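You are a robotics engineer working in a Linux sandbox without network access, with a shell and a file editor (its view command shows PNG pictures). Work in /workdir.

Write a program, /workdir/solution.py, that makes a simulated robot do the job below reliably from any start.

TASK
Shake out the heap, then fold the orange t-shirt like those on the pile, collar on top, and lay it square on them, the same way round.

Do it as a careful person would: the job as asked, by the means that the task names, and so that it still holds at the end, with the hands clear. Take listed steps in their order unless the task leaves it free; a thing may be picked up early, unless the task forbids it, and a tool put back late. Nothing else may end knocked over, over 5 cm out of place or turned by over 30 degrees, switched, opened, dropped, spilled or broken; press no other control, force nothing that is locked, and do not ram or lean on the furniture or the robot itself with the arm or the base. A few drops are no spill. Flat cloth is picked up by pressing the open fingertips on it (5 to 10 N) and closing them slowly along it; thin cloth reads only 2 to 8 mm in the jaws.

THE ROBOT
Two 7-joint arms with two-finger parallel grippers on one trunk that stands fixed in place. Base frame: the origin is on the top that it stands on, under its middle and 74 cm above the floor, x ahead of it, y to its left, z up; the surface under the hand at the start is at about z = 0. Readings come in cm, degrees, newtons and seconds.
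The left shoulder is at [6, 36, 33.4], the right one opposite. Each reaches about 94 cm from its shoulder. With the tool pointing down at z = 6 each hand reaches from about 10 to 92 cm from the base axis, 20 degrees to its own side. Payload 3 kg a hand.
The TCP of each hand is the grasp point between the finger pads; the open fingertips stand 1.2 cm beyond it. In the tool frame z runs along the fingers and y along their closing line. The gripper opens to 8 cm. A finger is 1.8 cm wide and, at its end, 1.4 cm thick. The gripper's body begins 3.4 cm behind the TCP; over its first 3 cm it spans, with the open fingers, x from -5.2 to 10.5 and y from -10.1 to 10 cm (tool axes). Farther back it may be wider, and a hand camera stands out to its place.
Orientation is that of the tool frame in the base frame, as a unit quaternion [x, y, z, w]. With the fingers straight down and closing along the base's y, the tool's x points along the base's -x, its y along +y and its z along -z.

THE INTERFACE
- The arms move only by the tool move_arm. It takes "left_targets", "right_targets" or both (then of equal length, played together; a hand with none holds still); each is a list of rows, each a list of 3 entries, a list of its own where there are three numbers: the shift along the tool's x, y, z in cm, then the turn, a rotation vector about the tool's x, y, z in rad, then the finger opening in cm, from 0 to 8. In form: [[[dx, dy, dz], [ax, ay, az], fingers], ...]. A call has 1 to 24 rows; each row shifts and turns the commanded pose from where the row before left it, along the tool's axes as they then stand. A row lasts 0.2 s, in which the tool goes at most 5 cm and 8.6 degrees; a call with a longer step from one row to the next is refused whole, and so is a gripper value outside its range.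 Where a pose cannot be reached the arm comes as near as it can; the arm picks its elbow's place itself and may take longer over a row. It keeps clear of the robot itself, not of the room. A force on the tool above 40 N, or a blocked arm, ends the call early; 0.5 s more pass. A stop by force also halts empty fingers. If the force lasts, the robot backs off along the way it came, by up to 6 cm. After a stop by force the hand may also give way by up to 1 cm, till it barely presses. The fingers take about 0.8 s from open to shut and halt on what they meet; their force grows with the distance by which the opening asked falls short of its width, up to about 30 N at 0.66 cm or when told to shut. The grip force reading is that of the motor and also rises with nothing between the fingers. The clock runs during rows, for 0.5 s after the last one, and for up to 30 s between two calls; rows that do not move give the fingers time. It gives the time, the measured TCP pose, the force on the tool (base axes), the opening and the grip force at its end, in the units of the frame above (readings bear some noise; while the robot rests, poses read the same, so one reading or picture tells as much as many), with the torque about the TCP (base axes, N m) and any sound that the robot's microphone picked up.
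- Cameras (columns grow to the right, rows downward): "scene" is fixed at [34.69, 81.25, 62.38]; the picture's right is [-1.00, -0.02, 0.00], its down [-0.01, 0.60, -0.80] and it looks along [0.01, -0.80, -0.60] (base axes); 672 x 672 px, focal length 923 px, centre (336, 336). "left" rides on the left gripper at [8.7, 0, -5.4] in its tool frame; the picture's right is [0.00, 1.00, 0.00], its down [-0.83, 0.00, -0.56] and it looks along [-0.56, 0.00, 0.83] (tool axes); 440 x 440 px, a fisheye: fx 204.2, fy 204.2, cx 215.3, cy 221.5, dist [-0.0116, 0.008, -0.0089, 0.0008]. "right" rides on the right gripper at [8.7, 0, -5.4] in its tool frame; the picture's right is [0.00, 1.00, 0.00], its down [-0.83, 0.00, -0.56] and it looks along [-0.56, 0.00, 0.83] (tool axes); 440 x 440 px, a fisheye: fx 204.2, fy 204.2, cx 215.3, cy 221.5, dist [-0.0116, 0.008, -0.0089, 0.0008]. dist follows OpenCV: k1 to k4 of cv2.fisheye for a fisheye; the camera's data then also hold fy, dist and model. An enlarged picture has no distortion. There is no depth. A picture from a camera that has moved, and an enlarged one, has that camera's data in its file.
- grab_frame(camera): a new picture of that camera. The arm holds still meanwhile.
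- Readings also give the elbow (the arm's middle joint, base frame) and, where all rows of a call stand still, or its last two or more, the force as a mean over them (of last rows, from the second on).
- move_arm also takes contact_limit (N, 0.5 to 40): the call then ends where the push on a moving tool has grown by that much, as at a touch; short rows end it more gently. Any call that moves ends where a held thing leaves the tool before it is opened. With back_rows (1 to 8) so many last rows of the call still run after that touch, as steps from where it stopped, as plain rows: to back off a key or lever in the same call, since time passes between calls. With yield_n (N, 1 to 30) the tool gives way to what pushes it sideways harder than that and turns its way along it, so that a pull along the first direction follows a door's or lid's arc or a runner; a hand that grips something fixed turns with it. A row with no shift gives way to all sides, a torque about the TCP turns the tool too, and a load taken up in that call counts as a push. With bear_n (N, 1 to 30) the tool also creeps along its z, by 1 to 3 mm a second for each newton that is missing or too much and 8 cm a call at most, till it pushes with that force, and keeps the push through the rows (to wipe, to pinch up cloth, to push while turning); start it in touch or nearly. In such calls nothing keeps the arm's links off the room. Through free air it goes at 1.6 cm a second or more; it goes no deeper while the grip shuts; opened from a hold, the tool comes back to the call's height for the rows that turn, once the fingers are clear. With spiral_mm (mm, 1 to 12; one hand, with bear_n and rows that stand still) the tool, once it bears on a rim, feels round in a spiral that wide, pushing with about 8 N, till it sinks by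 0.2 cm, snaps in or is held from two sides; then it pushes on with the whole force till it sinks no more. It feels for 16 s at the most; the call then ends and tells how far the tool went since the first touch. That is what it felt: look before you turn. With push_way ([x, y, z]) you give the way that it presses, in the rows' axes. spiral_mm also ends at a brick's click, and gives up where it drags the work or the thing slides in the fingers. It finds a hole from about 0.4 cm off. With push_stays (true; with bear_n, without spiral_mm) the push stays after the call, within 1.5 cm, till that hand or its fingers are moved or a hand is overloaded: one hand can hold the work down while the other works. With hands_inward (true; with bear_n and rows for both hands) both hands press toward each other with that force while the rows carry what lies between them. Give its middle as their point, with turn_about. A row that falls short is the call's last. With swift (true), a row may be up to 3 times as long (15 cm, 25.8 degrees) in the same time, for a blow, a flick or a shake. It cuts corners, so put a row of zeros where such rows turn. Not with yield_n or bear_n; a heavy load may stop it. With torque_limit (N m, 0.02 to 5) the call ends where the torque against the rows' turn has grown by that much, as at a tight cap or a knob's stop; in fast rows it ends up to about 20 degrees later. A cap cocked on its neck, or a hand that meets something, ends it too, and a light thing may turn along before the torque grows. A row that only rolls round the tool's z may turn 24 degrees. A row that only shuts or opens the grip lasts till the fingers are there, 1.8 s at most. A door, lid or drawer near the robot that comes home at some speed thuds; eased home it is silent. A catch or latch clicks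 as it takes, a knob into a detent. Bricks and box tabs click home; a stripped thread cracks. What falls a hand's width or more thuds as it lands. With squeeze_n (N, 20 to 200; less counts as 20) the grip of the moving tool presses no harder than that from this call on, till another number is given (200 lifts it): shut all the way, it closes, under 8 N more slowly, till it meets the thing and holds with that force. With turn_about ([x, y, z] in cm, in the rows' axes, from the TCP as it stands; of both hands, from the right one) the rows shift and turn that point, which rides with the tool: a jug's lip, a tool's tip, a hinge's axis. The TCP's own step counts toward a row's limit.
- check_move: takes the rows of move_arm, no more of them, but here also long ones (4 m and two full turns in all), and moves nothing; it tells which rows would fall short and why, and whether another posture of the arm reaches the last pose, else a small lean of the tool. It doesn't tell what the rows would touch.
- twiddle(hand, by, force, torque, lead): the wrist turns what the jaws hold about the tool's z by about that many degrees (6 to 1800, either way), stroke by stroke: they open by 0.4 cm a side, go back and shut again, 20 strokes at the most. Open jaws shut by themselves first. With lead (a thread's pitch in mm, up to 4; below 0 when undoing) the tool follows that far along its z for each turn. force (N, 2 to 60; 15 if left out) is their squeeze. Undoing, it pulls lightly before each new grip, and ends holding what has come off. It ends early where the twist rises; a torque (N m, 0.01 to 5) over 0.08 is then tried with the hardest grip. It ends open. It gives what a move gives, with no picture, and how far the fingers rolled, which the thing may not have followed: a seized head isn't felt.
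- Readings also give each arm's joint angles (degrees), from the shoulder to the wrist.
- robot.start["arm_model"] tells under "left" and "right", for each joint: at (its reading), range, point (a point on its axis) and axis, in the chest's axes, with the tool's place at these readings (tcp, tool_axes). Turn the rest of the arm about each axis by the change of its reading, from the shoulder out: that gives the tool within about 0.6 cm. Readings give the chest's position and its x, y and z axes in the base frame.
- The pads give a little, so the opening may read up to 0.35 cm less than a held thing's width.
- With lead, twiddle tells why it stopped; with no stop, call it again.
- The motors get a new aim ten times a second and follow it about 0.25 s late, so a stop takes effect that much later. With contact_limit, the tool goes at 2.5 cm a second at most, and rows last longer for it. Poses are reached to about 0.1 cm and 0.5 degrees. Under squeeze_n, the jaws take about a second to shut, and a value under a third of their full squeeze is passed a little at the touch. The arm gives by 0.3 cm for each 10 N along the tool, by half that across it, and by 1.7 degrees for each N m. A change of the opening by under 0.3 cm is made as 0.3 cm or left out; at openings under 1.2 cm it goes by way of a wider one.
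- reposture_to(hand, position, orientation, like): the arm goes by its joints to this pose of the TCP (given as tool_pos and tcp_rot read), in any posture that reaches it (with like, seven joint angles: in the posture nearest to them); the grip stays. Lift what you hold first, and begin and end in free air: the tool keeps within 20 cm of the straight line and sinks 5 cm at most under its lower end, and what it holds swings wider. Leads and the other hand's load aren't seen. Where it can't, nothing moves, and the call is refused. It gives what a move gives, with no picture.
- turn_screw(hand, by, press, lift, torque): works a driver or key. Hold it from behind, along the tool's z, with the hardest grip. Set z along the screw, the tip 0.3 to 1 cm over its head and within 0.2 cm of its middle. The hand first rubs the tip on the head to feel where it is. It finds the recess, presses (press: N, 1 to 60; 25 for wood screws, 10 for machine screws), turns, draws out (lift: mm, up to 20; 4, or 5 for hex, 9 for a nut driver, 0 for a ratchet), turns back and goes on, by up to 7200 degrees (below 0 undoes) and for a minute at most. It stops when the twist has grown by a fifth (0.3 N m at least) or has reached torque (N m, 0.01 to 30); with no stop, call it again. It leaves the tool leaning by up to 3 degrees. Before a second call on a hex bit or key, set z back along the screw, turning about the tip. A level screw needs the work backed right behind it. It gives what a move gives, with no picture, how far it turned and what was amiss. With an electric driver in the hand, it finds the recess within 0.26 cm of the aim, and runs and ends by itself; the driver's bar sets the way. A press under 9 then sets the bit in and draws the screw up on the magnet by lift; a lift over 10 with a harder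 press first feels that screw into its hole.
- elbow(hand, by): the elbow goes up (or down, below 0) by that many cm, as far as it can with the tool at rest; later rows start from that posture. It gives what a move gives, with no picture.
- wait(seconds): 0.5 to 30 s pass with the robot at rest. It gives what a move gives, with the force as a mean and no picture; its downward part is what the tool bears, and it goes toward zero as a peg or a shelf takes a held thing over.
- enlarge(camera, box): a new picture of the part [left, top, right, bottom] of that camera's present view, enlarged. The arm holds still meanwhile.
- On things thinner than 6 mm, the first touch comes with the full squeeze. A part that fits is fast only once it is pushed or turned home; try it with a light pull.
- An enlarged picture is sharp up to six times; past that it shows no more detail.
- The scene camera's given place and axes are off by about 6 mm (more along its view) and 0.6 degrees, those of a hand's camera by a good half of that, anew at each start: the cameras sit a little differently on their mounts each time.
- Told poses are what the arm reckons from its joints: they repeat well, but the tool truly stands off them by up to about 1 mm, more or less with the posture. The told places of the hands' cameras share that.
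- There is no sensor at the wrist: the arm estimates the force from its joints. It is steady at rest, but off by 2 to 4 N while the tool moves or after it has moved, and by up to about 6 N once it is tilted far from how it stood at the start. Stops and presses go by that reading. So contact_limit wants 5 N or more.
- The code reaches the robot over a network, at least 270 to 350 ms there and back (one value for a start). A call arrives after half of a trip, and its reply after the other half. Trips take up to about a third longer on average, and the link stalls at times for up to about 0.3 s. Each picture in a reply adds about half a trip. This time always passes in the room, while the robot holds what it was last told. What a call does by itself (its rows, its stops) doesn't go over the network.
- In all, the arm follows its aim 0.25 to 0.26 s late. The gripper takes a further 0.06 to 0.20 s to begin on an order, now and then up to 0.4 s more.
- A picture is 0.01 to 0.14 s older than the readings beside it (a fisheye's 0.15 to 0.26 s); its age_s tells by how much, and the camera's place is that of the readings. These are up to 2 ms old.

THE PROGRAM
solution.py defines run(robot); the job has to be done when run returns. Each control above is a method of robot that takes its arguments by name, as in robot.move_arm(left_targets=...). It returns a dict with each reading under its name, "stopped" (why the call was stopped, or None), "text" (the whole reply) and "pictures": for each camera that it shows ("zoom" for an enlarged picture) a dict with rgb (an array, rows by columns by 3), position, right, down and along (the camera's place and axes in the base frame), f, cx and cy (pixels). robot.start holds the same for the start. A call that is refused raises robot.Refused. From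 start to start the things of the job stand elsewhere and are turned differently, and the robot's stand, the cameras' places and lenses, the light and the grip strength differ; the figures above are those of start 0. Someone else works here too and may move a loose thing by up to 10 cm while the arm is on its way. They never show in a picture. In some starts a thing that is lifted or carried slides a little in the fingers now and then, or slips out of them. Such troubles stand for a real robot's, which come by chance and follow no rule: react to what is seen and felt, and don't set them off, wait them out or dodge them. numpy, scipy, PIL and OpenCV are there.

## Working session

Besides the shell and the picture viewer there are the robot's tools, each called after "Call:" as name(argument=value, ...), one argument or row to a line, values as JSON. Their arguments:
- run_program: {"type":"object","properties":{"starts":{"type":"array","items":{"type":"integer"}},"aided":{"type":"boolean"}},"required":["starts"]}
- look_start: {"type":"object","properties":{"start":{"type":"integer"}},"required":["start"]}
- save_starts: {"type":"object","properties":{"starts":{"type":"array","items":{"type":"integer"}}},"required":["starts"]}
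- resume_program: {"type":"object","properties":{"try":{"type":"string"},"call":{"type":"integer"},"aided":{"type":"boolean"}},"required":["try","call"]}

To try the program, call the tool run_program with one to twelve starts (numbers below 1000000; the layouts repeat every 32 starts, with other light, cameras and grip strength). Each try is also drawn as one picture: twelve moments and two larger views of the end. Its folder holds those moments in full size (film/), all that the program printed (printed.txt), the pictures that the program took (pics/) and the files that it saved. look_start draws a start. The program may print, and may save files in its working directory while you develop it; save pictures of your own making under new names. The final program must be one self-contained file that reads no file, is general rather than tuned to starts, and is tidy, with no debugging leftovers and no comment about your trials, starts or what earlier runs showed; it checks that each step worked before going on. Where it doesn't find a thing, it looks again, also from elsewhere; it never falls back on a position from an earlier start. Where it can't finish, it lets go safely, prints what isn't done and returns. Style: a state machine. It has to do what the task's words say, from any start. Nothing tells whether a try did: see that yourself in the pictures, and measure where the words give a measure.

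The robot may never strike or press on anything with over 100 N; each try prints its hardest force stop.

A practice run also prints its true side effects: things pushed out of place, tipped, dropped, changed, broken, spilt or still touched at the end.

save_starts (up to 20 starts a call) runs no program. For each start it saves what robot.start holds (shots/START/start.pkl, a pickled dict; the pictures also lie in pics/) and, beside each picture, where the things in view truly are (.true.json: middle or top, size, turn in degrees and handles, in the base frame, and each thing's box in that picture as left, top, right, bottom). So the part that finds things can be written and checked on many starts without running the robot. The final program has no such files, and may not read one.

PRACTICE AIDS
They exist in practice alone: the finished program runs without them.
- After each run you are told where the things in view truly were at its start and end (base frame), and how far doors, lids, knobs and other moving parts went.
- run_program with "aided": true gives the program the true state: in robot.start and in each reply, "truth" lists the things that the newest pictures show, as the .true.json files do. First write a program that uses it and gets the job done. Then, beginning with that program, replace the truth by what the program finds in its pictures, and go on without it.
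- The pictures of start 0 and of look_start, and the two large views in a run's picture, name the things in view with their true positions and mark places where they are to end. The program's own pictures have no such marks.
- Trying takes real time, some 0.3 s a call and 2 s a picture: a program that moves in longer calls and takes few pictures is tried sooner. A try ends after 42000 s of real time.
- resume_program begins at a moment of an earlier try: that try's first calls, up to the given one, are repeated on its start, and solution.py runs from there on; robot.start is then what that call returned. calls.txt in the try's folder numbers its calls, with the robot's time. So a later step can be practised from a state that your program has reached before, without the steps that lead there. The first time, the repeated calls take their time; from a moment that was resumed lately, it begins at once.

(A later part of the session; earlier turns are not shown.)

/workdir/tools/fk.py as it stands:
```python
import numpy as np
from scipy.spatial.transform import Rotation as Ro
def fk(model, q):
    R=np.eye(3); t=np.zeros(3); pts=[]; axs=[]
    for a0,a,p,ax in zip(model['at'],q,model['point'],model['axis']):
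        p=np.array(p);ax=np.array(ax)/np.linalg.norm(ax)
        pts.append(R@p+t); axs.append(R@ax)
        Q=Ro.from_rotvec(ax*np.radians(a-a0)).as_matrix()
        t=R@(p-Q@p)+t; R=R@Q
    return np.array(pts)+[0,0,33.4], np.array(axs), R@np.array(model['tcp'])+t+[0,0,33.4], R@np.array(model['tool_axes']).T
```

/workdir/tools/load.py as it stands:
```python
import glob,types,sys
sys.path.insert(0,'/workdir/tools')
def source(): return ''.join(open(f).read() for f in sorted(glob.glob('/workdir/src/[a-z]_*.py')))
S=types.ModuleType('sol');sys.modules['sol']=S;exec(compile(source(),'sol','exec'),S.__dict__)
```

```bash
cd /workdir; python3 tools/att.py 027 fold_hem 416; grep -n "stopped\|force" runs/027_start417/log.txt | cut -c1-330 | head; grep -n "stopped\|force" runs/027_start420/log.txt | cut -c1-330 | head; cat tools/hooks.py
```

```text
# start416
 73 182.8 n11 (55.9,  9.3,13.0) y -42 l( -0, 10) g4.99 F(-1.5,-1.3, 1.0) | (54.5, -5.0,12.8) y -43 l(  1,-25) g4.99 F(-1.6, 0.1,-0.4)
 74 184.8 n5  (55.9,  9.8, 3.4) y -42 l( -0, 10) g4.99 F(-0.2,-0.7, 0.5) | (55.1, -6.2, 3.8) y -41 l( 10,-25) g4.99 F(-1.4, 0.0, 0.1)
 75 186.2 n3  (55.9,  9.6, 2.4) y -42 l(  0, 10) g4.99 F( 0.1,-1.0, 1.3) | (54.8, -5.7, 2.8) y -43 l( 10,-25) g4.99 F(-2.2, 0.2,-0.4)
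 76 188.7 n8  (55.4,  8.9, 1.9) y -42 l(  0, 10) g0.30 F( 0.6, 0.6, 3.1) | (55.3, -4.5, 1.8) y -42 l( 10,-25) g0.24 F(-0.8,-0.4, 1.0)
 83 204.8 n13 (48.6,  5.9,25.5) y -20 l(  1, 10) g6.50 F(-0.3,-0.7,-0.4) | (45.4,-15.4,25.4) y  69 l(  5,-10) g6.40 F(-0.6, 0.0, 1.0)
 84 208.6 n12 (56.1,  9.4,13.0) y -42 l(  1, 10) g4.90 F(-1.4,-0.9, 0.6) | (54.8, -4.2,12.8) y 138 l(  5,-25) g4.99 F(-1.5, 0.4, 0.3)
 85 209.8 n0  (56.1,  9.4,13.0) y -42 l(  1, 10) g4.90 F(-1.5,-0.9, 0.6) | (54.8, -4.2,12.8) y 138 l(  5,-25) g4.99 F(-1.5, 0.5, 0.3)
 86 211.9 n5  (56.0,  9.8, 4.8) y -41 l(  0, 10) g4.90 F(-0.3,-0.8, 0.7) | (55.1, -5.1, 5.3) y 138 l(  9,-26) g4.99 F(-2.4, 0.6,-0.9)4,-159) stopped in row 5 (right hand): the force on the tool passed its limit at 92 N (the readings are from after the stop); the commanded pose is now the measured one
 94 230.8 n10 (55.0,  9.5,13.1) y  28 l(  5, 10) g4.99 F(-0.8,-0.3, 1.3) | (55.9, -3.9,13.0) y  28 l( -0,-30) g4.99 F(-1.1,-0.3, 0.8)
 95 232.3 n0  (54.9,  9.6,13.0) y  28 l(  5, 10) g4.99 F(-0.4,-0.8, 1.4) | (56.0, -3.9,13.1) y  28 l(  0,-30) g4.99 F(-1.3, 0.3, 0.0)
 96 236.0 n7  (55.5, 10.1, 3.5) y  28 l( 10, 15) g4.99 F(-0.1,-0.9, 1.5) | (55.6, -4.8, 3.5) y  28 l(-11,-15) g4.99 F(-2.6, 0.6, 0.8)
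 97 237.5 n3  (55.4, 10.0, 3.0) y  28 l( 10, 15) g4.99 F(-0.1,-0.9, 1.4) | (55.7, -4.6, 2.9) y  28 l(-10,-15) g4.99 F(-1.7, 0.8, 0.3)
 98 240.0 n8  (55.7,  9.4, 2.0) y  29 l( 10, 15) g0.22 F(-1.3,-0.9, 1.0) | (56.0, -4.8, 2.0) y  27 l(-11,-14) g0.22 F(-0.9, 1.1, 0.8)
 99 244.7 n16 (27.0,  9.6, 4.2) y  29 l( 21, 10) g0.22 F(-0.6, 0.0, 3.8) | (27.1, -4.2, 4.2) y  29 l( 25,-30) g0.22 F(-0.6, 0.6, 0.7)
100 251.9 n6  (28.0, 10.1, 7.0) y  29 l( 20, 10) g3.02 F(-0.7,-0.1, 1.4) | (28.3, -5.6, 6.6) y  29 l( 25,-30) g3.02 F(-1.1,-0.2,-0.4)
101 253.2 n2  (28.1, 10.1,13.0) y  28 l( 20, 10) g3.02 F(-0.1,-0.5, 1.7) | (28.4, -5.7,12.6) y  28 l( 25,-31) g3.02 F(-1.0, 0.0, 0.4)
23:30 shake_open move_arm t=60.8 n=3 L(35.0,23.1,1.6) g0.48 F(-1.3,-0.3,8.9) J(32,16,-8,159,-31,18,-12) R(37.4,-17.4,1.7) g0.45 F(-3.8,0.8,3.0) J(43,20,-10,150,-32,25,-23) stopped in row 3 (left hand): the force on the tool passed its limit at 50 N (the readings are from after the stop); the commanded pose is now the measured on
23:30 shake_open move_arm t=62.1 n=3 L(37.8,24.2,1.7) g0.36 F(-0.2,3.0,5.0) J(26,18,-6,156,-32,19,-17) R(37.3,-16.9,1.8) g0.42 F(-1.7,0.5,1.5) J(44,20,-10,150,-33,24,-23) stopped in row 3 (left hand): the force on the tool passed its limit at 50 N (the readings are from after the stop); the commanded pose is now the measured one


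# ======== dev hooks
import pickle, os, re, sys, time, copy
np.set_printoptions(precision=1, suppress=True, linewidth=200)
CFG = __CFG__
START = int(re.search(r'start(\d+)', os.getcwd()).group(1))
class Spy:
    def __init__(s, robot, n):
        s.r = robot; s.start = robot.start; s.Refused = robot.Refused; s.n = n; s.pics = []; s.tag = ''; s.t = 0; s.truth = None
    def __getattr__(s, name):
        def call(**kw):
            s.n += 1
            r = getattr(s.r, name)(**kw)
            s.t = r.get('time_s', s.t)
            for k, p in r.get('pictures', {}).items():
                s.truth = r.get('truth'); s.pics.append(dict(p, tag=s.tag, truth=s.truth, call=s.n, cam=kw.get('camera'), zoom=k == 'zoom'))
            if 'left_tool_pos' in r:
                extra = [k for k in r if 'short' in k or 'reach' in k or 'clear' in k or 'sound' in k or 'heard' in k]
                f = lambda v: ','.join('%.1f' % x for x in v)
                A = getattr(s, 'arms', None)
                open('log.txt', 'a').write(f"{s.n} {s.tag} {name} t={s.t} n={len(kw.get('left_targets') or kw.get('right_targets') or [])} " + ' '.join(
                    f"{h[0].upper()}({f(r[h+'_tool_pos'])}) g{r[h+'_finger_gap']} F({f(r[h+'_contact_force'])}) J({','.join('%.0f'%x for x in r[h+'_joint angles'])})" for h in HANDS)
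                    + f" {r['stopped'] or ''} {[(k, r[k]) for k in extra] or ''}\n")
            return r
        return call
def say(*a):
    open('notes.txt', 'a').write(' '.join(str(x) for x in a) + '\n')
def shirt_truth(spy):
    for t in spy.truth or []:
        if t['name'].startswith('orange'): return t
class Stop(Exception): pass
def run(robot):
    res = CFG.get('resume')
    if res:
        d = pickle.load(open(f'/workdir/runs/{res[0]}/state{res[1]}.pkl', 'rb'))
        spy = Spy(robot, res[1]); now = robot.start; spy.start = d.pop('start'); job = Job(spy)
        first = d.pop('state'); job.arms.readings = d.pop('readings'); job.arms.aims = d.pop('aims'); job.room.__dict__.update(d.pop('room')); job.__dict__.update(thaw(d))
        job.room.pile = thaw(job.room.pile); job.arms.aims = thaw(job.arms.aims); first = CFG.get('first', first)
    else:
        spy = Spy(robot, 0); job = Job(spy); first = None
    t0 = time.time(); trail = []
    def wrap(name):
        inner = getattr(job, name)
        def state():
            spy.tag = name
            d = {k: freeze(v) for k, v in job.__dict__.items() if k not in ('arms', 'room') and not callable(v)}
            d.update(start=spy.start, state=name, readings=job.arms.readings, aims=freeze(job.arms.aims), room=freeze(job.room.__dict__))
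            pickle.dump(d, open(f'state{spy.n}.pkl', 'wb'))
            trail.append(f'{name}@{spy.n}')
            say('==', name, 'call', spy.n, 't', spy.t, 'real %.0f' % (time.time() - t0))
            if name in CFG.get('stop', ()) or sum(t.startswith(name + '@') for t in trail) > CFG.get('limit', {}).get(name, 99) or time.time() - t0 > CFG.get('real', 1e9): raise Stop
            try: return inner()
            except Trouble as e: say('   TROUBLE', e); raise
            finally:
                pickle.dump(spy.pics, open('pics.pkl', 'wb'))
                for k in ('ends', 'hem', 'spread', 'packet'):
                    if getattr(job, k, None) is not None and repr(getattr(job, k)) != seen.get(k): seen[k] = repr(getattr(job, k)); say('  ', k, re.sub(r'(\.\d\d)\d+', r'\1', seen[k]).replace('array', '').replace('np.float64', ''))
                t = shirt_truth(spy)
                if name == 'inspect_sides': say('   over', [np.array(job.overhangs(h)).ravel() for h in HANDS])
                if name in ('inspect_packet', 'check') and job.packet: say('   excess %.1f' % job.packet.excess(job.shirt.outline), 'off', job.room.pile.local(job.packet.centre), 'turn %.1f' % (bearing(job.packet.forward) - bearing(job.room.pile.forward)), 'pile %.1f %.1f' % (job.room.pile.length, job.room.pile.width), 'sun', (lambda p: p is not None and job.packet.local(p) - [job.packet.length / 2, 0])(find_sun(job.shirt)))
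                if t and name in job.LOOKING_STATES: say('   open', t['lies_open'], 'top', t['top_z'], 'neck', t.get('neck'))
        setattr(job, name, state)
    seen = {}
    for name in STATES: wrap(name)
    if 'setup' in globals(): setup(job, spy)
    try: job.run(first) if first else job.run()
    except Stop: pass
    print(' '.join(trail), 't', spy.t, 'real %.0f' % (time.time() - t0))
def freeze(v):
    if isinstance(v, dict): return {k: freeze(x) for k, x in v.items()}
    if type(v).__name__ == 'PlanView': return ('obj', 'PlanView', dict(origin=v.origin))
    if type(v).__name__ == 'Shape': return ('obj', 'Shape', freeze({k: (x.astype('f4') if k == 'depths' else x) for k, x in v.__dict__.items() if k not in ('mask',)}))
    if type(v).__name__ in ( 'Box', 'Aim', 'Hem', 'Spread'): return ('obj', type(v).__name__, freeze(v.__dict__))
    if isinstance(v, list): return [freeze(x) for x in v]
    return v
def thaw(v):
    if isinstance(v, dict): return {k: thaw(x) for k, x in v.items()}
    if isinstance(v, list): return [thaw(x) for x in v]
    if isinstance(v, tuple) and len(v) == 3 and isinstance(v[0], str) and v[0] == 'obj':
        o = object.__new__(globals()[v[1]]); o.__dict__.update(thaw(v[2])); return o
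    return v
STATES = ['survey', 'inspect', 'hang', 'shake_open', 'turn_over', 'inspect_sides', 'fold_side', 'fold_hem', 'inspect_packet', 'stack', 'check', 'recover', 'give_up']
```

```bash
cd /workdir; cat runs/027_start416/notes.txt | cut -c1-220; cat runs/027_start417/printed.txt | cut -c1-220 | head -30;  cat runs/027_start420/printed.txt | cut -c1-220| head -30
```

```text
== survey call 0 t 0 real 0
   open 0.21 top 10.6 neck [51.4, 31.3, 0.2]
== inspect call 6 t 6.7 real 23
   open 0.21 top 10.6 neck [51.4, 31.3, 0.2]
== hang call 10 t 12.5 real 38
== inspect call 20 t 41.7 real 887
   ends ([[ 34.1,  25.6],
       [ 38.3, -18.7]])
   open 0.35 top 5.1 neck [28.7, 4.2, 0.2]
== shake_open call 24 t 47.7 real 906
== inspect call 33 t 79.8 real 1656
   hem Hem(middle=([30.9, -2.4]), up=([1. , 0.1]), width=(30.95), error=(0.85), length=43.0)
   open 0.67 top 3.6 neck [48.6, -0.5, 0.6]
== turn_over call 36 t 84.2 real 1669
   spread Spread(top=([14.2,  2.2]), down=([1., 0.]), length=43.0, collar_shows=False)
== inspect_sides call 47 t 127.2 real 2410
   spread Spread(top=([15.7,  2. ]), down=([1., 0.]), length=40.18, collar_shows=True)
   over [array([37.8, 14.5, 13.4, 17.5]), array([37.6, 14.5, 13.4, 22.6])]
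   open 0.86 top 3.0 neck [16.2, 2.0, 0.7]
== fold_side call 51 t 132.0 real 2428
== inspect_sides call 58 t 150.8 real 2703
   spread Spread(top=([16.1,  2.3]), down=([1., 0.]), length=41.43, collar_shows=True)
   over [array([], dtype=float64), array([38.9, 15.1, 13.4, 22.6])]
   open 0.71 top 3.8 neck [16.3, 2.3, 0.7]
== fold_side call 62 t 155.0 real 2719
== inspect_sides call 69 t 172.3 real 2999
   spread Spread(top=([16.2,  2.3]), down=([ 1., -0.]), length=41.83, collar_shows=True)
   over [array([], dtype=float64), array([], dtype=float64)]
   open 0.49 top 4.7 neck [16.3, 2.3, 0.5]
== fold_hem call 72 t 175.3 real 3025
   TROUBLE a pinch caught too little cloth
== recover call 76 t 188.7 real 3147
== inspect_sides call 79 t 193.6 real 3246
   spread Spread(top=([16.5,  2.5]), down=([1., 0.]), length=41.84, collar_shows=True)
   over [array([], dtype=float64), array([], dtype=float64)]
   open 0.49 top 4.6 neck [16.6, 2.5, 0.5]
== fold_hem call 82 t 197.2 real 3260
   TROUBLE stopped in row 5 (right hand): the force on the tool passed its limit at 92 N (the readings are from after the stop); the commanded pose is now the measured one
== recover call 86 t 211.9 real 3314
== inspect_sides call 89 t 217.0 real 3335
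   spread Spread(top=([16.5,  2.6]), down=([1., 0.]), length=41.83, collar_shows=True)
   over [array([], dtype=float64), array([], dtype=float64)]
   open 0.49 top 4.6 neck [16.6, 2.5, 0.5]
== fold_hem call 93 t 223.9 real 3360
== inspect_packet call 101 t 253.2 real 3889
   packet Box(centre=([27.5,  2.2]), forward=([-1. ,  0.2]), length=(21.45), width=(18.54))
   excess 1.0 off [ 0.9 38.4] turn 159.6 pile 21.7 17.6 sun False
   open 0.26 top 5.6 neck [17.2, 3.0, 0.5]
== stack call 108 t 262.6 real 3918
== check call 116 t 295.3 real 4562
   packet Box(centre=([ 34.9, -34.3]), forward=([1. , 0.3]), length=(23.32), width=(19.04))
   excess 1.0 off [0.7 1.1] turn 4.0 pile 21.7 17.6 sun [-13.    2.9]
   open 0.3 top 8.2 neck [45.3, -28.6, 3.0]
== hang call 119 t 299.9 real 4577
stack: a pinch caught too little cloth
survey@0 inspect@7 hang@11 inspect@21 shake_open@26 inspect@35 turn_over@38 inspect_sides@49 fold_side@52 inspect_sides@59 fold_side@62 inspect_sides@69 fold_hem@72 inspect_packet@80 stack@90 recover@94 inspect_packet@97
turn_over: a hand did not get to its place
recover: a hand did not get to its place
shake_open: the hands have no room to take the shirt there
shake_open: the hands have no room to take the shirt there
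survey@0 inspect@7 hang@11 inspect@21 shake_open@26 inspect@35 turn_over@38 recover@47 recover@49 inspect@52 shake_open@62 recover@62 inspect@62 shake_open@64 recover@64 inspect@64 shake_open@66 t 134.7 real 2213
```

```bash
cd /workdir; cat tools/rows.py; cat /tmp/t2.py; python3 /tmp/t2.py 026; python3 /tmp/t2.py 027; diff <(sed -n '/def turn_over/,/return "inspect_sides"/p' src_v5/d_task.py) <(sed -n '/def turn_over/,/return "inspect_sides"/p' src/d_task.py)
```

```text
# rows.py RUN [starts...] : one row of plan views (zoom pics) per start -> viz/a.png
import sys,glob,re,pickle,numpy as np,cv2
sys.path.insert(0,'/workdir/tools')
from geo import *
run=sys.argv[1]; starts=[int(a) for a in sys.argv[2:] if a.isdigit()]
opt=dict(a.split('=') for a in sys.argv[2:] if '=' in a)
s=float(opt.get('s',3.2)); tags=opt.get('tags','').split(',') if 'tags' in opt else None
x0,x1,y0,y1=[int(v) for v in opt.get('box','5,75,-35,50').split(',')]
z=float(opt.get('z',0.6)); per=int(opt.get('per',7))
dirs=sorted(glob.glob(f'/workdir/runs/{run}_start*'),key=lambda d:int(d.split('start')[1]))
rows=[]
for d in dirs:
    st=int(d.split('start')[1])
    if starts and st not in starts: continue
    try: P=pickle.load(open(d+'/pics.pkl','rb'))
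    except Exception: continue
    ims=[]
    for k,p in enumerate(P):
        last=k+1==len(P) or P[k+1]['call']!=p['call']+1
        if not (p['zoom'] or (last and p['tag']!='survey' and opt.get('all'))): continue
        if tags and p['tag'] not in tags: continue
        im=grid(top(p,z,x0,x1,y0,y1,s),x0,x1,y0,y1,s) if opt.get('grid','1')=='1' else top(p,z,x0,x1,y0,y1,s)
        cv2.putText(im,f"{st} {p['tag']}@{p['call']}",(3,im.shape[0]-6),0,0.5,(255,255,255),1)
        ims.append(im)
    ims=ims[int(opt.get('skip',0)):][:int(opt.get('n',99))]
    if opt.get('flow'): rows+=ims
    elif ims: rows.append(ims[-per:] if opt.get('tail') else ims[:per])
if opt.get('flow'): rows=[rows[i:i+per] for i in range(0,len(rows),per)]
n=max(map(len,rows)); blank=np.zeros_like(rows[0][0])
out=np.vstack([np.hstack(r+[blank]*(n-len(r))) for r in rows])
cv2.imwrite('/workdir/viz/a.png',out[...,::-1]);print(out.shape)
import sys;sys.path.insert(0,'/workdir/tools')
from att import *
import data
np.set_printoptions(precision=1,suppress=True,linewidth=220)
for d in sorted(glob.glob(f'/workdir/runs/{sys.argv[1]}_start*')):
    C=[o for o in calls(d) if o['tag']=='turn_over']
    k=[i for i in range(1,len(C)) if C[i]['left']['g']<1 and C[i-1]['left']['g']>2]
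    P=[p for p in pickle.load(open(d+'/pics.pkl','rb')) if p['zoom']]
    if not k: continue
    k=k[0];r=[i for i in range(k,len(C)) if C[i]['left']['g']>2]
    if not r: continue
    r=r[0]
    a=[p for p in P if p['call']<C[k]['n']][-1];b=[p for p in P if p['call']>C[r]['n']][0]
    A,B=data.thing(a,'orange'),data.thing(b,'orange')
    print('#',d[-8:],'before',*np.array(A['own_corners'][:2]),'after',*np.array(B['own_corners'][:2]),'neck',B['neck'],'open',B['lies_open'])
    for i in (k,r-2,r-1): print(line(C[i]))
# start384 before [38.  26.1  0.2] [30.1 13.5  3.6] after [37.5 25.4  0.6] [62.7 22.3  0.2] neck [59.3, 11.0, 0.6] open 0.4
 23  60.7 n13 (30.2, 10.6, 1.9) y  -7 l( 20,  5) g0.55 F( 3.1, 4.1, 0.4) | (36.1,-16.4, 1.9) y  11 l( 15,  5) g0.31 F( 1.7, 0.6, 0.7)
 26  69.1 n3  (27.0, 16.4,48.8) y -38 l( -1,  1) g0.31 F( 0.6,-3.9,-0.2) | (27.0,-11.9,48.8) y  52 l( -0,  0) g0.31 F( 2.9, 3.2, 1.1)
 27  72.3 n11 (55.8, 15.7, 2.8) y -41 l(  0, -5) g0.31 F( 0.3,-21.0, 0.7) | (55.7,-10.9, 2.8) y  16 l(  5, -1) g0.27 F( 2.5,20.0, 1.0)
# start386 before [30.9 16.   0.3] [ 31.4 -13.9   0.2] after [57.4 12.1  1.1] [ 57.7 -12.3   2.8] neck [18.2, -1.0, 0.4] open 0.91
 32  94.6 n13 (32.4, 13.4, 1.7) y -14 l( 15, -0) g0.06 F(-1.1, 1.9, 1.9) | (32.4,-12.0, 1.8) y  -3 l( 15, -0) g0.33 F( 0.3,-1.8, 0.9)
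 31  91.2 n5  (32.9, 14.9, 2.5) y -12 l( 15,  0) g3.51 F( 0.4, 4.1, 1.9) | (32.9,-13.6, 2.5) y  -3 l( 15,  0) g3.54 F( 1.3, 0.1, 0.1)
 32  94.6 n13 (32.4, 13.4, 1.7) y -14 l( 15, -0) g0.06 F(-1.1, 1.9, 1.9) | (32.4,-12.0, 1.8) y  -3 l( 15, -0) g0.33 F( 0.3,-1.8, 0.9)
# start387 before [32.6 14.3  0.6] [ 34.4 -15.3   0.7] after [61.6 14.1  1.2] [62.7 -9.3  1.2] neck [21.3, 0.2, 0.3] open 0.89
 32  83.4 n13 (34.3, 11.4, 1.7) y -12 l( 15, -0) g0.36 F(-0.6, 0.0,-0.4) | (35.7,-13.9, 1.7) y  60 l( 15, -0) g0.38 F( 0.8, 0.6,-0.2)
 35  92.0 n3  (29.2, 14.8,48.8) y -46 l( -0, -0) g0.36 F(-0.8,-1.5,-1.6) | (29.2,-11.1,48.8) y  62 l(  1,  1) g0.36 F(-0.5, 1.9, 1.8)
 36  95.1 n11 (59.8, 15.0, 2.6) y -14 l(  0, -0) g0.41 F(-0.1,-2.7,-0.5) | (59.8,-10.9, 2.5) y   3 l(  1,  0) g0.42 F(-2.2, 3.9, 1.8)
# start389 before [47.  21.6  0.9] [42.4 -4.1  0.2] after [57.2 12.2  1.4] [ 58.7 -11.7   0.7] neck [15.8, -2.9, 0.2] open 0.92
 34  92.8 n13 (48.0, 20.4, 1.6) y   0 l( 10, -0) g0.30 F( 0.3, 0.7, 1.8) | (45.0, -4.4, 1.6) y  18 l(  4, -0) g0.41 F(-1.7,-1.5, 1.7)
 37 101.7 n3  (27.0, 12.7,48.8) y -51 l(  0,  0) g0.30 F(-0.3,-0.7,-1.1) | (27.0,-12.7,48.8) y  56 l(  0,  1) g0.39 F(-0.2, 0.0,-0.2)
 38 105.1 n11 (55.6, 12.7, 2.5) y -16 l(  5,  0) g0.28 F(-0.6, 0.1, 0.0) | (55.5,-12.6, 2.5) y  10 l(  5, -0) g0.39 F(-0.5,-1.6,-1.0)
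# start391 before [28.1 16.1  0.3] [ 29.6 -15.5   0.2] after [58.7 16.9  1.3] [56.9 -6.8  1.7] neck [19.4, 3.4, 0.2] open 0.87
 45 130.4 n13 (30.2, 13.4, 1.8) y  -2 l( 20, -0) g0.28 F(-0.6, 1.3, 1.6) | (31.0,-13.4, 1.7) y  15 l( 15, -0) g0.25 F( 0.2,-1.7, 0.9)
 48 138.9 n3  (26.9, 18.1,48.9) y -46 l( -1,  1) g0.25 F( 0.2,-0.5, 0.1) | (27.0, -9.3,48.8) y  43 l(  0,  1) g0.25 F( 1.1, 0.8, 0.5)
 49 142.0 n11 (55.4, 18.0, 2.5) y  -9 l(  5, -0) g0.28 F(-0.8,-2.3, 0.3) | (55.5, -9.2, 2.7) y  32 l(  4, -1) g0.25 F(-0.5, 1.5, 4.9)
# start393 before [20.  15.8  1.1] [ 20.1 -14.1   0.2] after [52.7  6.6  2.8] [ 48.  -15.1   0.6] neck [16.5, -3.0, 0.2] open 0.77
 44 128.4 n13 (19.8, 14.1, 2.0) y   4 l( 24, -1) g0.22 F( 1.7, 1.4, 1.6) | (19.1,-13.2, 2.0) y  10 l( 25,  0) g0.28 F( 1.9,-1.3, 0.8)
 47 137.2 n3  (27.0, 13.9,48.8) y -59 l(  0,  0) g0.19 F( 0.8,-1.4, 0.3) | (27.0,-13.9,48.8) y  36 l(  0,  1) g0.25 F( 0.4,-0.2, 0.3)
 48 141.0 n11 (49.1, 13.9, 2.7) y -55 l(-10,-14) g0.19 F( 1.7,-3.2, 2.3) | (49.0,-13.8, 2.7) y  77 l(-10, 14) g0.25 F(-1.7, 3.5, 1.9)
# start394 before [25.2 14.5  0.2] [ 27.4 -16.5   0.7] after [52.7 13.1  2. ] [53.  -9.7  2.1] neck [14.0, 4.1, 0.2] open 0.86
 34  92.5 n13 (27.2, 11.7, 1.7) y  -7 l( 19,  0) g0.32 F(-0.9, 2.2, 1.4) | (28.7,-13.9, 1.7) y  10 l( 15, -0) g0.25 F( 2.2,-0.7, 3.5)
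 37 100.8 n3  (27.1, 16.2,48.8) y -46 l(  0, -0) g0.32 F(-0.8,-1.7, 1.2) | (26.9,-10.0,48.8) y  46 l( -1, -0) g0.25 F( 0.9,-1.7, 1.6)
 38 104.0 n11 (51.0, 16.1, 2.6) y -27 l(  5, -5) g0.36 F(-2.1,-4.0, 0.9) | (51.1, -9.8, 2.6) y  28 l(  5, -0) g0.25 F(-0.8, 2.8,-0.2)
# start395 before [20.3 13.1  0.2] [ 20.4 -17.6   0.2] after [48.5 11.7  1.4] [ 47.1 -11.    1.9] neck [12.6, -0.8, 0.4] open 0.81
 54 146.9 n13 (21.1, 11.0, 1.9) y  -1 l( 20, -0) g0.20 F( 2.5, 2.1, 0.5) | (22.1,-15.2, 1.8) y  20 l( 20,  4) g0.31 F( 0.5,-1.3, 0.9)
 57 155.5 n3  (27.0, 13.5,48.8) y -59 l(  0,  0) g0.20 F( 0.9,-1.3, 0.4) | (27.0,-13.4,48.8) y  38 l(  0, -1) g0.31 F(-0.2, 1.1, 0.0)
 58 159.4 n11 (45.6, 13.2, 2.8) y -91 l(-20,-19) g0.24 F( 0.6,-9.6, 2.1) | (45.7,-13.4, 2.8) y 109 l(-21,  9) g0.31 F(-1.0, 7.4,-0.2)
# start398 before [33.9 22.8  0.6] [35.  -8.3  0.5] after [62.1 23.5  2.2] [63.4  0.   0.6] neck [21.5, 15.2, 0.2] open 0.86
 36 107.5 n13 (35.7, 19.7, 1.7) y   1 l( 15, -1) g0.29 F( 0.0,-0.4,-1.2) | (36.5, -5.8, 1.6) y  10 l(  9, -0) g0.25 F(-0.1,-3.5,-1.3)
 39 116.6 n3  (29.2, 24.5,48.8) y -35 l( -0,  1) g0.30 F( 0.2,-1.8,-0.9) | (29.2, -1.4,48.8) y  66 l( -0, -0) g0.25 F( 1.0,-0.4,-0.8)
 40 119.8 n11 (60.0, 24.6, 2.6) y  -2 l(  5, -0) g0.30 F(-1.9,-3.6, 1.1) | (60.0, -1.8, 2.7) y  10 l(  5, -1) g0.25 F(-0.6, 3.8,-0.7)
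# start400 before [31.1 22.5  0.6] [34.  -7.8  0.3] after [61.8 24.3  1.2] [62.6 -0.8  1.5] neck [21.1, 12.4, 0.2] open 0.93
 32  93.6 n13 (32.6, 20.0, 1.8) y  -3 l( 20, -0) g0.28 F( 2.8, 1.0,-0.8) | (34.6, -6.0, 1.6) y  12 l( 10, -0) g0.42 F(-0.2, 0.2, 1.4)
 35 102.4 n3  (29.2, 26.5,48.8) y -25 l( -0, -0) g0.25 F(-0.1,-0.7, 0.6) | (29.2, -0.3,48.8) y  65 l( -0, -1) g0.40 F(-0.7, 1.8,-0.7)
 36 105.6 n11 (60.2, 26.5, 2.8) y  -8 l(  4,  0) g0.28 F( 0.1,-1.0, 0.2) | (60.0, -0.6, 2.7) y  11 l(  5, -0) g0.42 F(-1.6, 1.9, 1.0)
# start406 before [36.8 18.5  0.4] [ 35.5 -13.3   0.2] after [60.7 11.7  1.5] [ 62.3 -12.5   2. ] neck [22.1, -2.0, 0.2] open 0.89
 33  92.3 n13 (37.8, 16.5, 1.6) y  -8 l( 15, -0) g0.36 F( 0.5, 0.5,-0.6) | (36.9,-10.3, 1.7) y   5 l( 14, -1) g0.44 F(-2.0,-1.6, 0.2)
 36 100.8 n3  (29.2, 13.7,48.8) y -43 l(  0,  0) g0.36 F( 2.1,-1.4, 0.1) | (29.2,-13.7,48.7) y  56 l(  1,  1) g0.30 F( 0.0, 2.5,-0.4)
 37 104.0 n11 (60.0, 13.6, 2.7) y -21 l(  0,  0) g0.46 F( 1.7,-3.6, 0.7) | (60.2,-13.5, 2.7) y   5 l( -1, -0) g0.30 F(-0.6, 3.6,-0.7)
# start413 before [15.1 14.9  0.2] [ 16.3 -16.    0.2] after [45.8 12.6  0.6] [47.8 -1.5  2.1] neck [16.4, 3.3, 0.5] open 0.58
 45 122.1 n13 (17.7, 11.9, 1.8) y  -9 l( 25, -0) g0.33 F( 0.3, 2.5, 0.3) | (18.3,-14.7, 1.8) y  16 l( 25,  5) g0.33 F( 0.5,-0.7,-0.3)
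 48 130.8 n3  (27.0, 13.6,48.9) y -41 l( -1,  0) g0.33 F( 0.1,-6.0, 0.2) | (27.0,-13.6,48.8) y  42 l(  1,  1) g0.30 F(-0.3, 3.3,-1.7)
 49 134.6 n11 (45.9, 13.3, 2.5) y-102 l(-21,-20) g0.33 F(-0.3,-11.8, 0.7) | (46.2,-13.2, 2.7) y 104 l(-21, 14) g0.24 F(-0.8, 8.7,-0.8)
# start416 before [30.5 12.9  0.2] [ 33.  -16.3   0.2] after [55.4 14.1  1.4] [ 56.  -10.4   1. ] neck [16.2, 2.0, 0.7] open 0.86
 41 105.4 n8  (32.1, 10.4, 1.8) y-176 l( 15,  1) g0.19 F( 0.8, 2.2, 1.0) | (34.2,-14.9, 1.7) y-177 l( 14, -1) g0.43 F( 0.4, 0.6, 1.5)
 44 115.8 n11 ( 7.2, 16.0,41.5) y -90 l( -0, -9) g0.19 F( 3.1,-1.5,-0.3) | ( 7.2,-11.4,41.5) y  90 l(  1,  0) g0.42 F(-1.3, 1.2, 1.2)
 45 118.7 n9  (53.7, 15.2, 2.6) y   0 l(  4, -4) g0.19 F( 1.5,-2.8, 1.0) | (53.7,-10.8, 2.7) y   0 l(  5,  0) g0.42 F( 0.2, 1.5, 0.7)
# start417 before [28.5 14.   0.4] [ 30.1 -16.7   0.9] after [55.2 12.3  2. ] [ 54.3 -13.2   1.9] neck [13.3, 2.9, 0.2] open 0.91
 43  98.1 n8  (30.7, 11.3, 1.7) y-178 l( 14,  1) g0.39 F( 1.7, 3.9, 0.4) | (31.5,-14.2, 1.7) y-177 l( 16,  1) g0.34 F(-2.9,-2.3, 2.2)
 46 108.4 n12 ( 7.1, 13.8,41.5) y -90 l( -0, -4) g0.39 F( 0.1, 0.4,-0.1) | ( 7.1,-13.8,41.4) y  90 l( -1,  5) g0.34 F(-1.0, 1.7, 0.6)
 47 111.0 n9  (51.7, 13.5, 2.6) y  -0 l(  6, -5) g0.39 F( 1.3,-0.4, 3.1) | (51.8,-13.3, 2.6) y  -1 l(  5,  5) g0.39 F(-0.5, 2.5, 2.3)
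# start419 before [31.8 14.   0.6] [ 33.  -18.    0.3] after [62.  14.9  3.4] [67.2 -4.4  1. ] neck [25.3, 1.8, 0.4] open 0.86
 51 134.5 n8  (33.0, 10.7, 1.7) y-175 l( 15,  0) g0.36 F( 0.6, 1.3,-0.7) | (35.0,-15.6, 1.6) y-175 l( 15, -0) g0.24 F( 0.5, 0.6, 1.9)
 54 144.7 n10 (13.6, 15.9,41.5) y -90 l(  0, -6) g0.40 F( 0.0,-3.5, 0.5) | (13.6,-12.7,41.6) y  90 l( -0, -1) g0.24 F( 0.4, 4.8,-0.6)
 55 147.9 n9  (60.1, 15.1, 2.7) y   0 l(  0, -5) g0.32 F( 0.5,-4.3, 2.4) | (60.0,-11.5, 2.5) y   1 l( -0, -0) g0.24 F(-1.3, 6.1, 1.7)
# start424 before [31.6 14.6  0.8] [ 32.8 -15.8   0.2] after [59.7 16.6  1.1] [60.6 -8.8  1.2] neck [19.2, 0.6, 0.7] open 0.89
 39  98.0 n8  (31.8, 11.5, 1.7) y-177 l( 15,  1) g0.25 F(-1.5, 1.2, 2.4) | (33.9,-14.0, 1.7) y-177 l( 15,  0) g0.34 F( 1.1,-1.3, 1.3)
 42 107.9 n10 (11.9, 17.6,41.4) y -90 l(  5,-10) g0.25 F( 0.9,-2.7,-1.0) | (11.9,-10.3,41.3) y  90 l(  0, -0) g0.34 F( 0.4, 3.9, 0.7)
 43 110.7 n9  (58.2, 17.1, 2.5) y  -0 l(  5, -0) g0.28 F( 1.0,-3.3, 0.4) | (58.4, -9.7, 2.8) y  -0 l(  0, -0) g0.34 F(-1.0, 2.6, 0.5)
# start425 before [20.3 15.1  0.6] [ 23.  -15.1   0.2] after [53.3  7.   2.8] [ 48.8 -12.6   1.4] neck [13.9, -3.2, 0.4] open 0.83
 41  96.6 n8  (22.5, 12.5, 1.8) y-177 l( 20, -0) g0.32 F( 0.3,-0.4, 0.4) | (24.0,-13.1, 1.8) y-177 l( 19, -1) g0.32 F(-2.6, 0.4,-0.5)
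 44 106.8 n12 ( 7.1, 13.8,41.4) y -90 l(  0, -5) g0.28 F( 1.6,-3.1,-1.4) | ( 7.0,-13.9,41.5) y  90 l( -0,  4) g0.28 F(-2.3, 2.9,-0.6)
 45 109.7 n9  (49.0, 12.9, 2.7) y   0 l( -5,-10) g0.32 F(-0.8,-4.0, 1.4) | (48.9,-13.0, 2.6) y   0 l( -5, 10) g0.28 F(-2.3, 3.6, 0.5)
# start426 before [23.1 16.   0.7] [ 23.  -15.6   0.2] after [51.3 12.9  1. ] [ 52.4 -10.6   1.4] neck [11.5, 0.0, 0.5] open 0.89
 53 142.3 n8  (24.9, 12.9, 1.7) y 180 l( 20,  0) g0.30 F( 1.8, 0.6, 1.8) | (25.5,-13.5, 1.8) y 180 l( 21,  0) g0.33 F(-0.2,-0.4, 3.9)
 56 152.6 n12 ( 7.0, 16.2,41.6) y -91 l(  0,-10) g0.30 F( 2.8,-2.5,-0.8) | ( 7.1,-12.2,41.4) y  90 l( -0,  0) g0.33 F(-0.6, 3.8,-1.0)
 57 155.5 n9  (49.2, 15.6, 2.7) y   0 l(  4, -5) g0.26 F( 0.0,-1.8,-0.6) | (49.0,-11.8, 2.7) y   0 l(  5,  6) g0.36 F(-1.2, 1.7, 0.2)
# start428 before [35.8 17.8  0.9] [ 35.4 -12.3   0.2] after [63.1 13.   1.5] [ 62.1 -12.2   1.3] neck [20.7, 1.7, 0.2] open 0.97
 40  99.6 n8  (37.1, 14.8, 1.7) y 180 l( 15,  0) g0.33 F(-0.9,-1.4, 0.2) | (37.1,-10.8, 1.7) y 179 l( 14, -0) g0.45 F( 2.1,-0.5,-0.2)
 43 109.7 n10 (13.6, 13.8,41.4) y -91 l(  0,  1) g0.33 F(-0.4,-1.1, 1.4) | (13.6,-13.8,41.4) y  90 l(  0,  1) g0.42 F( 1.8, 0.3, 1.2)
 44 112.4 n9  (59.9, 13.3, 2.6) y   1 l(  0,  0) g0.33 F(-0.9,-1.5, 0.8) | (60.0,-13.1, 2.6) y   0 l(  0,  0) g0.45 F( 0.1, 1.0,-0.8)
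# start433 before [43.1 20.9  0.3] [33.8 -8.2  0.2] after [55.  12.7  1.2] [ 53.4 -12.9   1.5] neck [12.7, 2.4, 0.2] open 0.95
 38  94.2 n8  (43.1, 18.6, 1.6) y 161 l( 10, -5) g0.36 F( 0.8, 0.8, 3.0) | (34.9, -5.7, 1.7) y 162 l( 15, -5) g0.31 F(-0.7,-0.9, 2.1)
 41 104.5 n12 ( 7.0, 13.9,41.5) y -90 l( -0, -6) g0.36 F( 0.3,-0.8,-0.4) | ( 7.0,-13.8,41.6) y  89 l(  1,  5) g0.30 F(-0.5, 2.2,-0.5)
 42 107.2 n9  (52.6, 13.6, 2.7) y   0 l(  5, -5) g0.37 F( 2.1,-1.8, 1.5) | (52.5,-13.4, 2.7) y   0 l(  6,  5) g0.31 F(-0.1,-0.2, 0.9)
# start435 before [30.6 16.   0.2] [ 32.  -14.2   0.2] after [55.5  8.9  3. ] [ 53.9 -13.3   3.3] neck [17.5, -2.2, 0.8] open 0.8
 39 102.6 n8  (32.1, 13.5, 1.7) y-178 l( 14,  0) g0.41 F(-0.4,-2.2, 0.1) | (32.9,-12.2, 1.7) y-178 l( 15,  0) g0.32 F( 2.6,-1.5, 1.2)
 42 112.9 n12 ( 7.0, 13.9,41.4) y -90 l( -0, -4) g0.29 F( 3.8,-4.5, 1.0) | ( 7.0,-14.0,41.5) y  89 l(  1,  5) g0.32 F(-0.5, 2.8,-0.8)
 43 115.7 n9  (53.4, 13.1, 2.6) y  -0 l(  5, -5) g0.29 F( 0.6,-7.4, 3.8) | (53.4,-13.0, 2.6) y   2 l(  5,  5) g0.32 F(-1.1, 3.9, 1.1)
# start437 before [31.9 17.4  0.2] [ 32.5 -12.9   0.2] after [35.4 19.1  1.7] [ 39.1 -11.1   2.3] neck [29.9, 7.0, 1.0] open 0.54
 38  91.8 n8  (33.6, 14.2, 1.7) y-179 l( 15, -0) g0.38 F( 1.9,-1.6, 0.4) | (33.7,-11.4, 1.7) y 180 l( 16,  0) g0.43 F( 0.6,-1.4, 1.1)
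 40  98.9 n8  (29.0, 18.3,52.6) y -90 l(  0,  1) g0.38 F(-0.7,-4.7,-1.1) | (29.1, -9.5,52.5) y  89 l(  0, -0) g0.42 F(-0.7, 5.1,-0.8)
 41 101.4 n12 ( 9.1, 18.2,42.8) y -90 l( -0,-14) g0.38 F( 1.4,-3.4,-1.7) | (10.1, -9.4,43.5) y  91 l(  0, -5) g0.42 F(-0.1, 3.7, 0.3),128,-78)  [('right hand out of reach, approached as far as the arm can', 'row 8 (row 8: joint 1, 2 at its end (1 is at the shoulder); short by 1.3 cm and 0.0 degrees)')]
# start445 before [16.5 12.9  0.2] [ 17.1 -18.3   0.4] after [48.2 10.5  2. ] [ 45.6 -10.6   1.3] neck [12.1, 0.6, 0.7] open 0.82
 57 137.0 n8  (18.6, 10.9, 1.8) y-180 l( 20,  0) g0.23 F( 2.0, 0.4,-0.1) | (19.0,-15.4, 2.1) y-180 l( 25,  5) g0.27 F( 1.0, 2.2, 2.8)
 60 147.6 n12 ( 7.1, 14.3,41.5) y -89 l( -0, -6) g0.23 F( 0.6,-3.3, 0.3) | ( 7.0,-14.2,41.5) y  90 l( -0,  5) g0.29 F( 1.1, 4.4, 1.7)
 61 151.1 n9  (44.9, 13.3, 2.6) y  -0 l(-21,-19) g0.23 F( 0.1,-4.8, 0.5) | (45.0,-13.2, 2.6) y   0 l(-19, 15) g0.30 F( 1.0, 3.5, 1.9)
13,14c13,14
<         hang = hem.length - HEM_MARGIN - 0.5
<         far = min(max(self.room.wall - 9, 49), self.room.wall - 4.3, 60)
---
>         hang = hem.length - HEM_MARGIN - 1.8
>         far = min(max(self.room.wall - 12, 49), self.room.wall - 4.3, 60)
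19,20c19,20
<             # The collar swings in, and touches down while the hands are already drawing away.
<             swing = [(18, 12), (18, 8), (0, 3), (0, 2.5), (7.5, -0.5), (14, -6)]
---
>             # The collar touches down at near and stays there, unless there is room to draw the shirt farther.
>             swing = [(max(29 - near, 12), 13), (3, 4), (0, 2), (5, -2.5), (13, -9)]
22,24c22,25
<             spare = max(near - 2 + hang - far, 0)
<             return ([{h: Aim(at(grips[h], PRESS_HEIGHT), yaws[h], 3.5, exact=True) for h in HANDS}]
<                     + [pair(near + x, y, hang + z, span, hanging) for x, z in swing]
---
>             spare = max(near + hang - far, 0)
>             return ([{h: Aim(at(grips[h], PRESS_HEIGHT), yaws[h], 3.5, exact=True, drift=-EDGE_DRIFT * outward[h])
>                       for h in HANDS}]
>                     + [pair(near + x, y, hang + z, span + 1.6, hanging) for x, z in swing]
29c30
<         plan = self.easiest([plan_for(yaws, share, max(9.0, far - hang - 8) + more) for yaws, share, more in choices],
---
>         plan = self.easiest([plan_for(yaws, share, max(7.0, far - hang - 7) + more) for yaws, share, more in choices],
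31c32
<         self.take(plan, drift={h: -EDGE_DRIFT * outward[h] for h in HANDS})
---
>         self.take(plan)
35,36c36,37
<         self.carry([plan[2], {**plan[2], "rows": 2}])
<         self.carry(plan[3:], speed=9.5, swift=True)
---
>         self.carry([plan[2], {**plan[3], "rows": 3}, {**plan[3], "rows": 2}], speed=3.5)
>         self.carry(plan[4:], speed=9.5, swift=True)
```

```bash
cd /workdir; python3 tools/rows.py 027 416 417 419 424 426 428 433 435 425 445 s=5.5 box=4,72,-28,30 tags=inspect_sides n=1 per=5 grid=0 flow=1; cp viz/a.png viz/b.png; python3 tools/rows.py 027 416 417 419 424 426 428 433 435 425 445 s=5.5 box=10,70,-28,30 tags=inspect per=1 tail=1 grid=0 >/dev/null; python3 - <<'E'
import cv2,numpy as np
a=cv2.imread('/workdir/viz/a.png');h=a.shape[0]//10
t=[a[i*h:(i+1)*h] for i in range(10)]
cv2.imwrite('/workdir/viz/c.png',np.vstack([np.hstack(t[:5]),np.hstack(t[5:])]))
E
```

```text
(748, 1595, 3)
```

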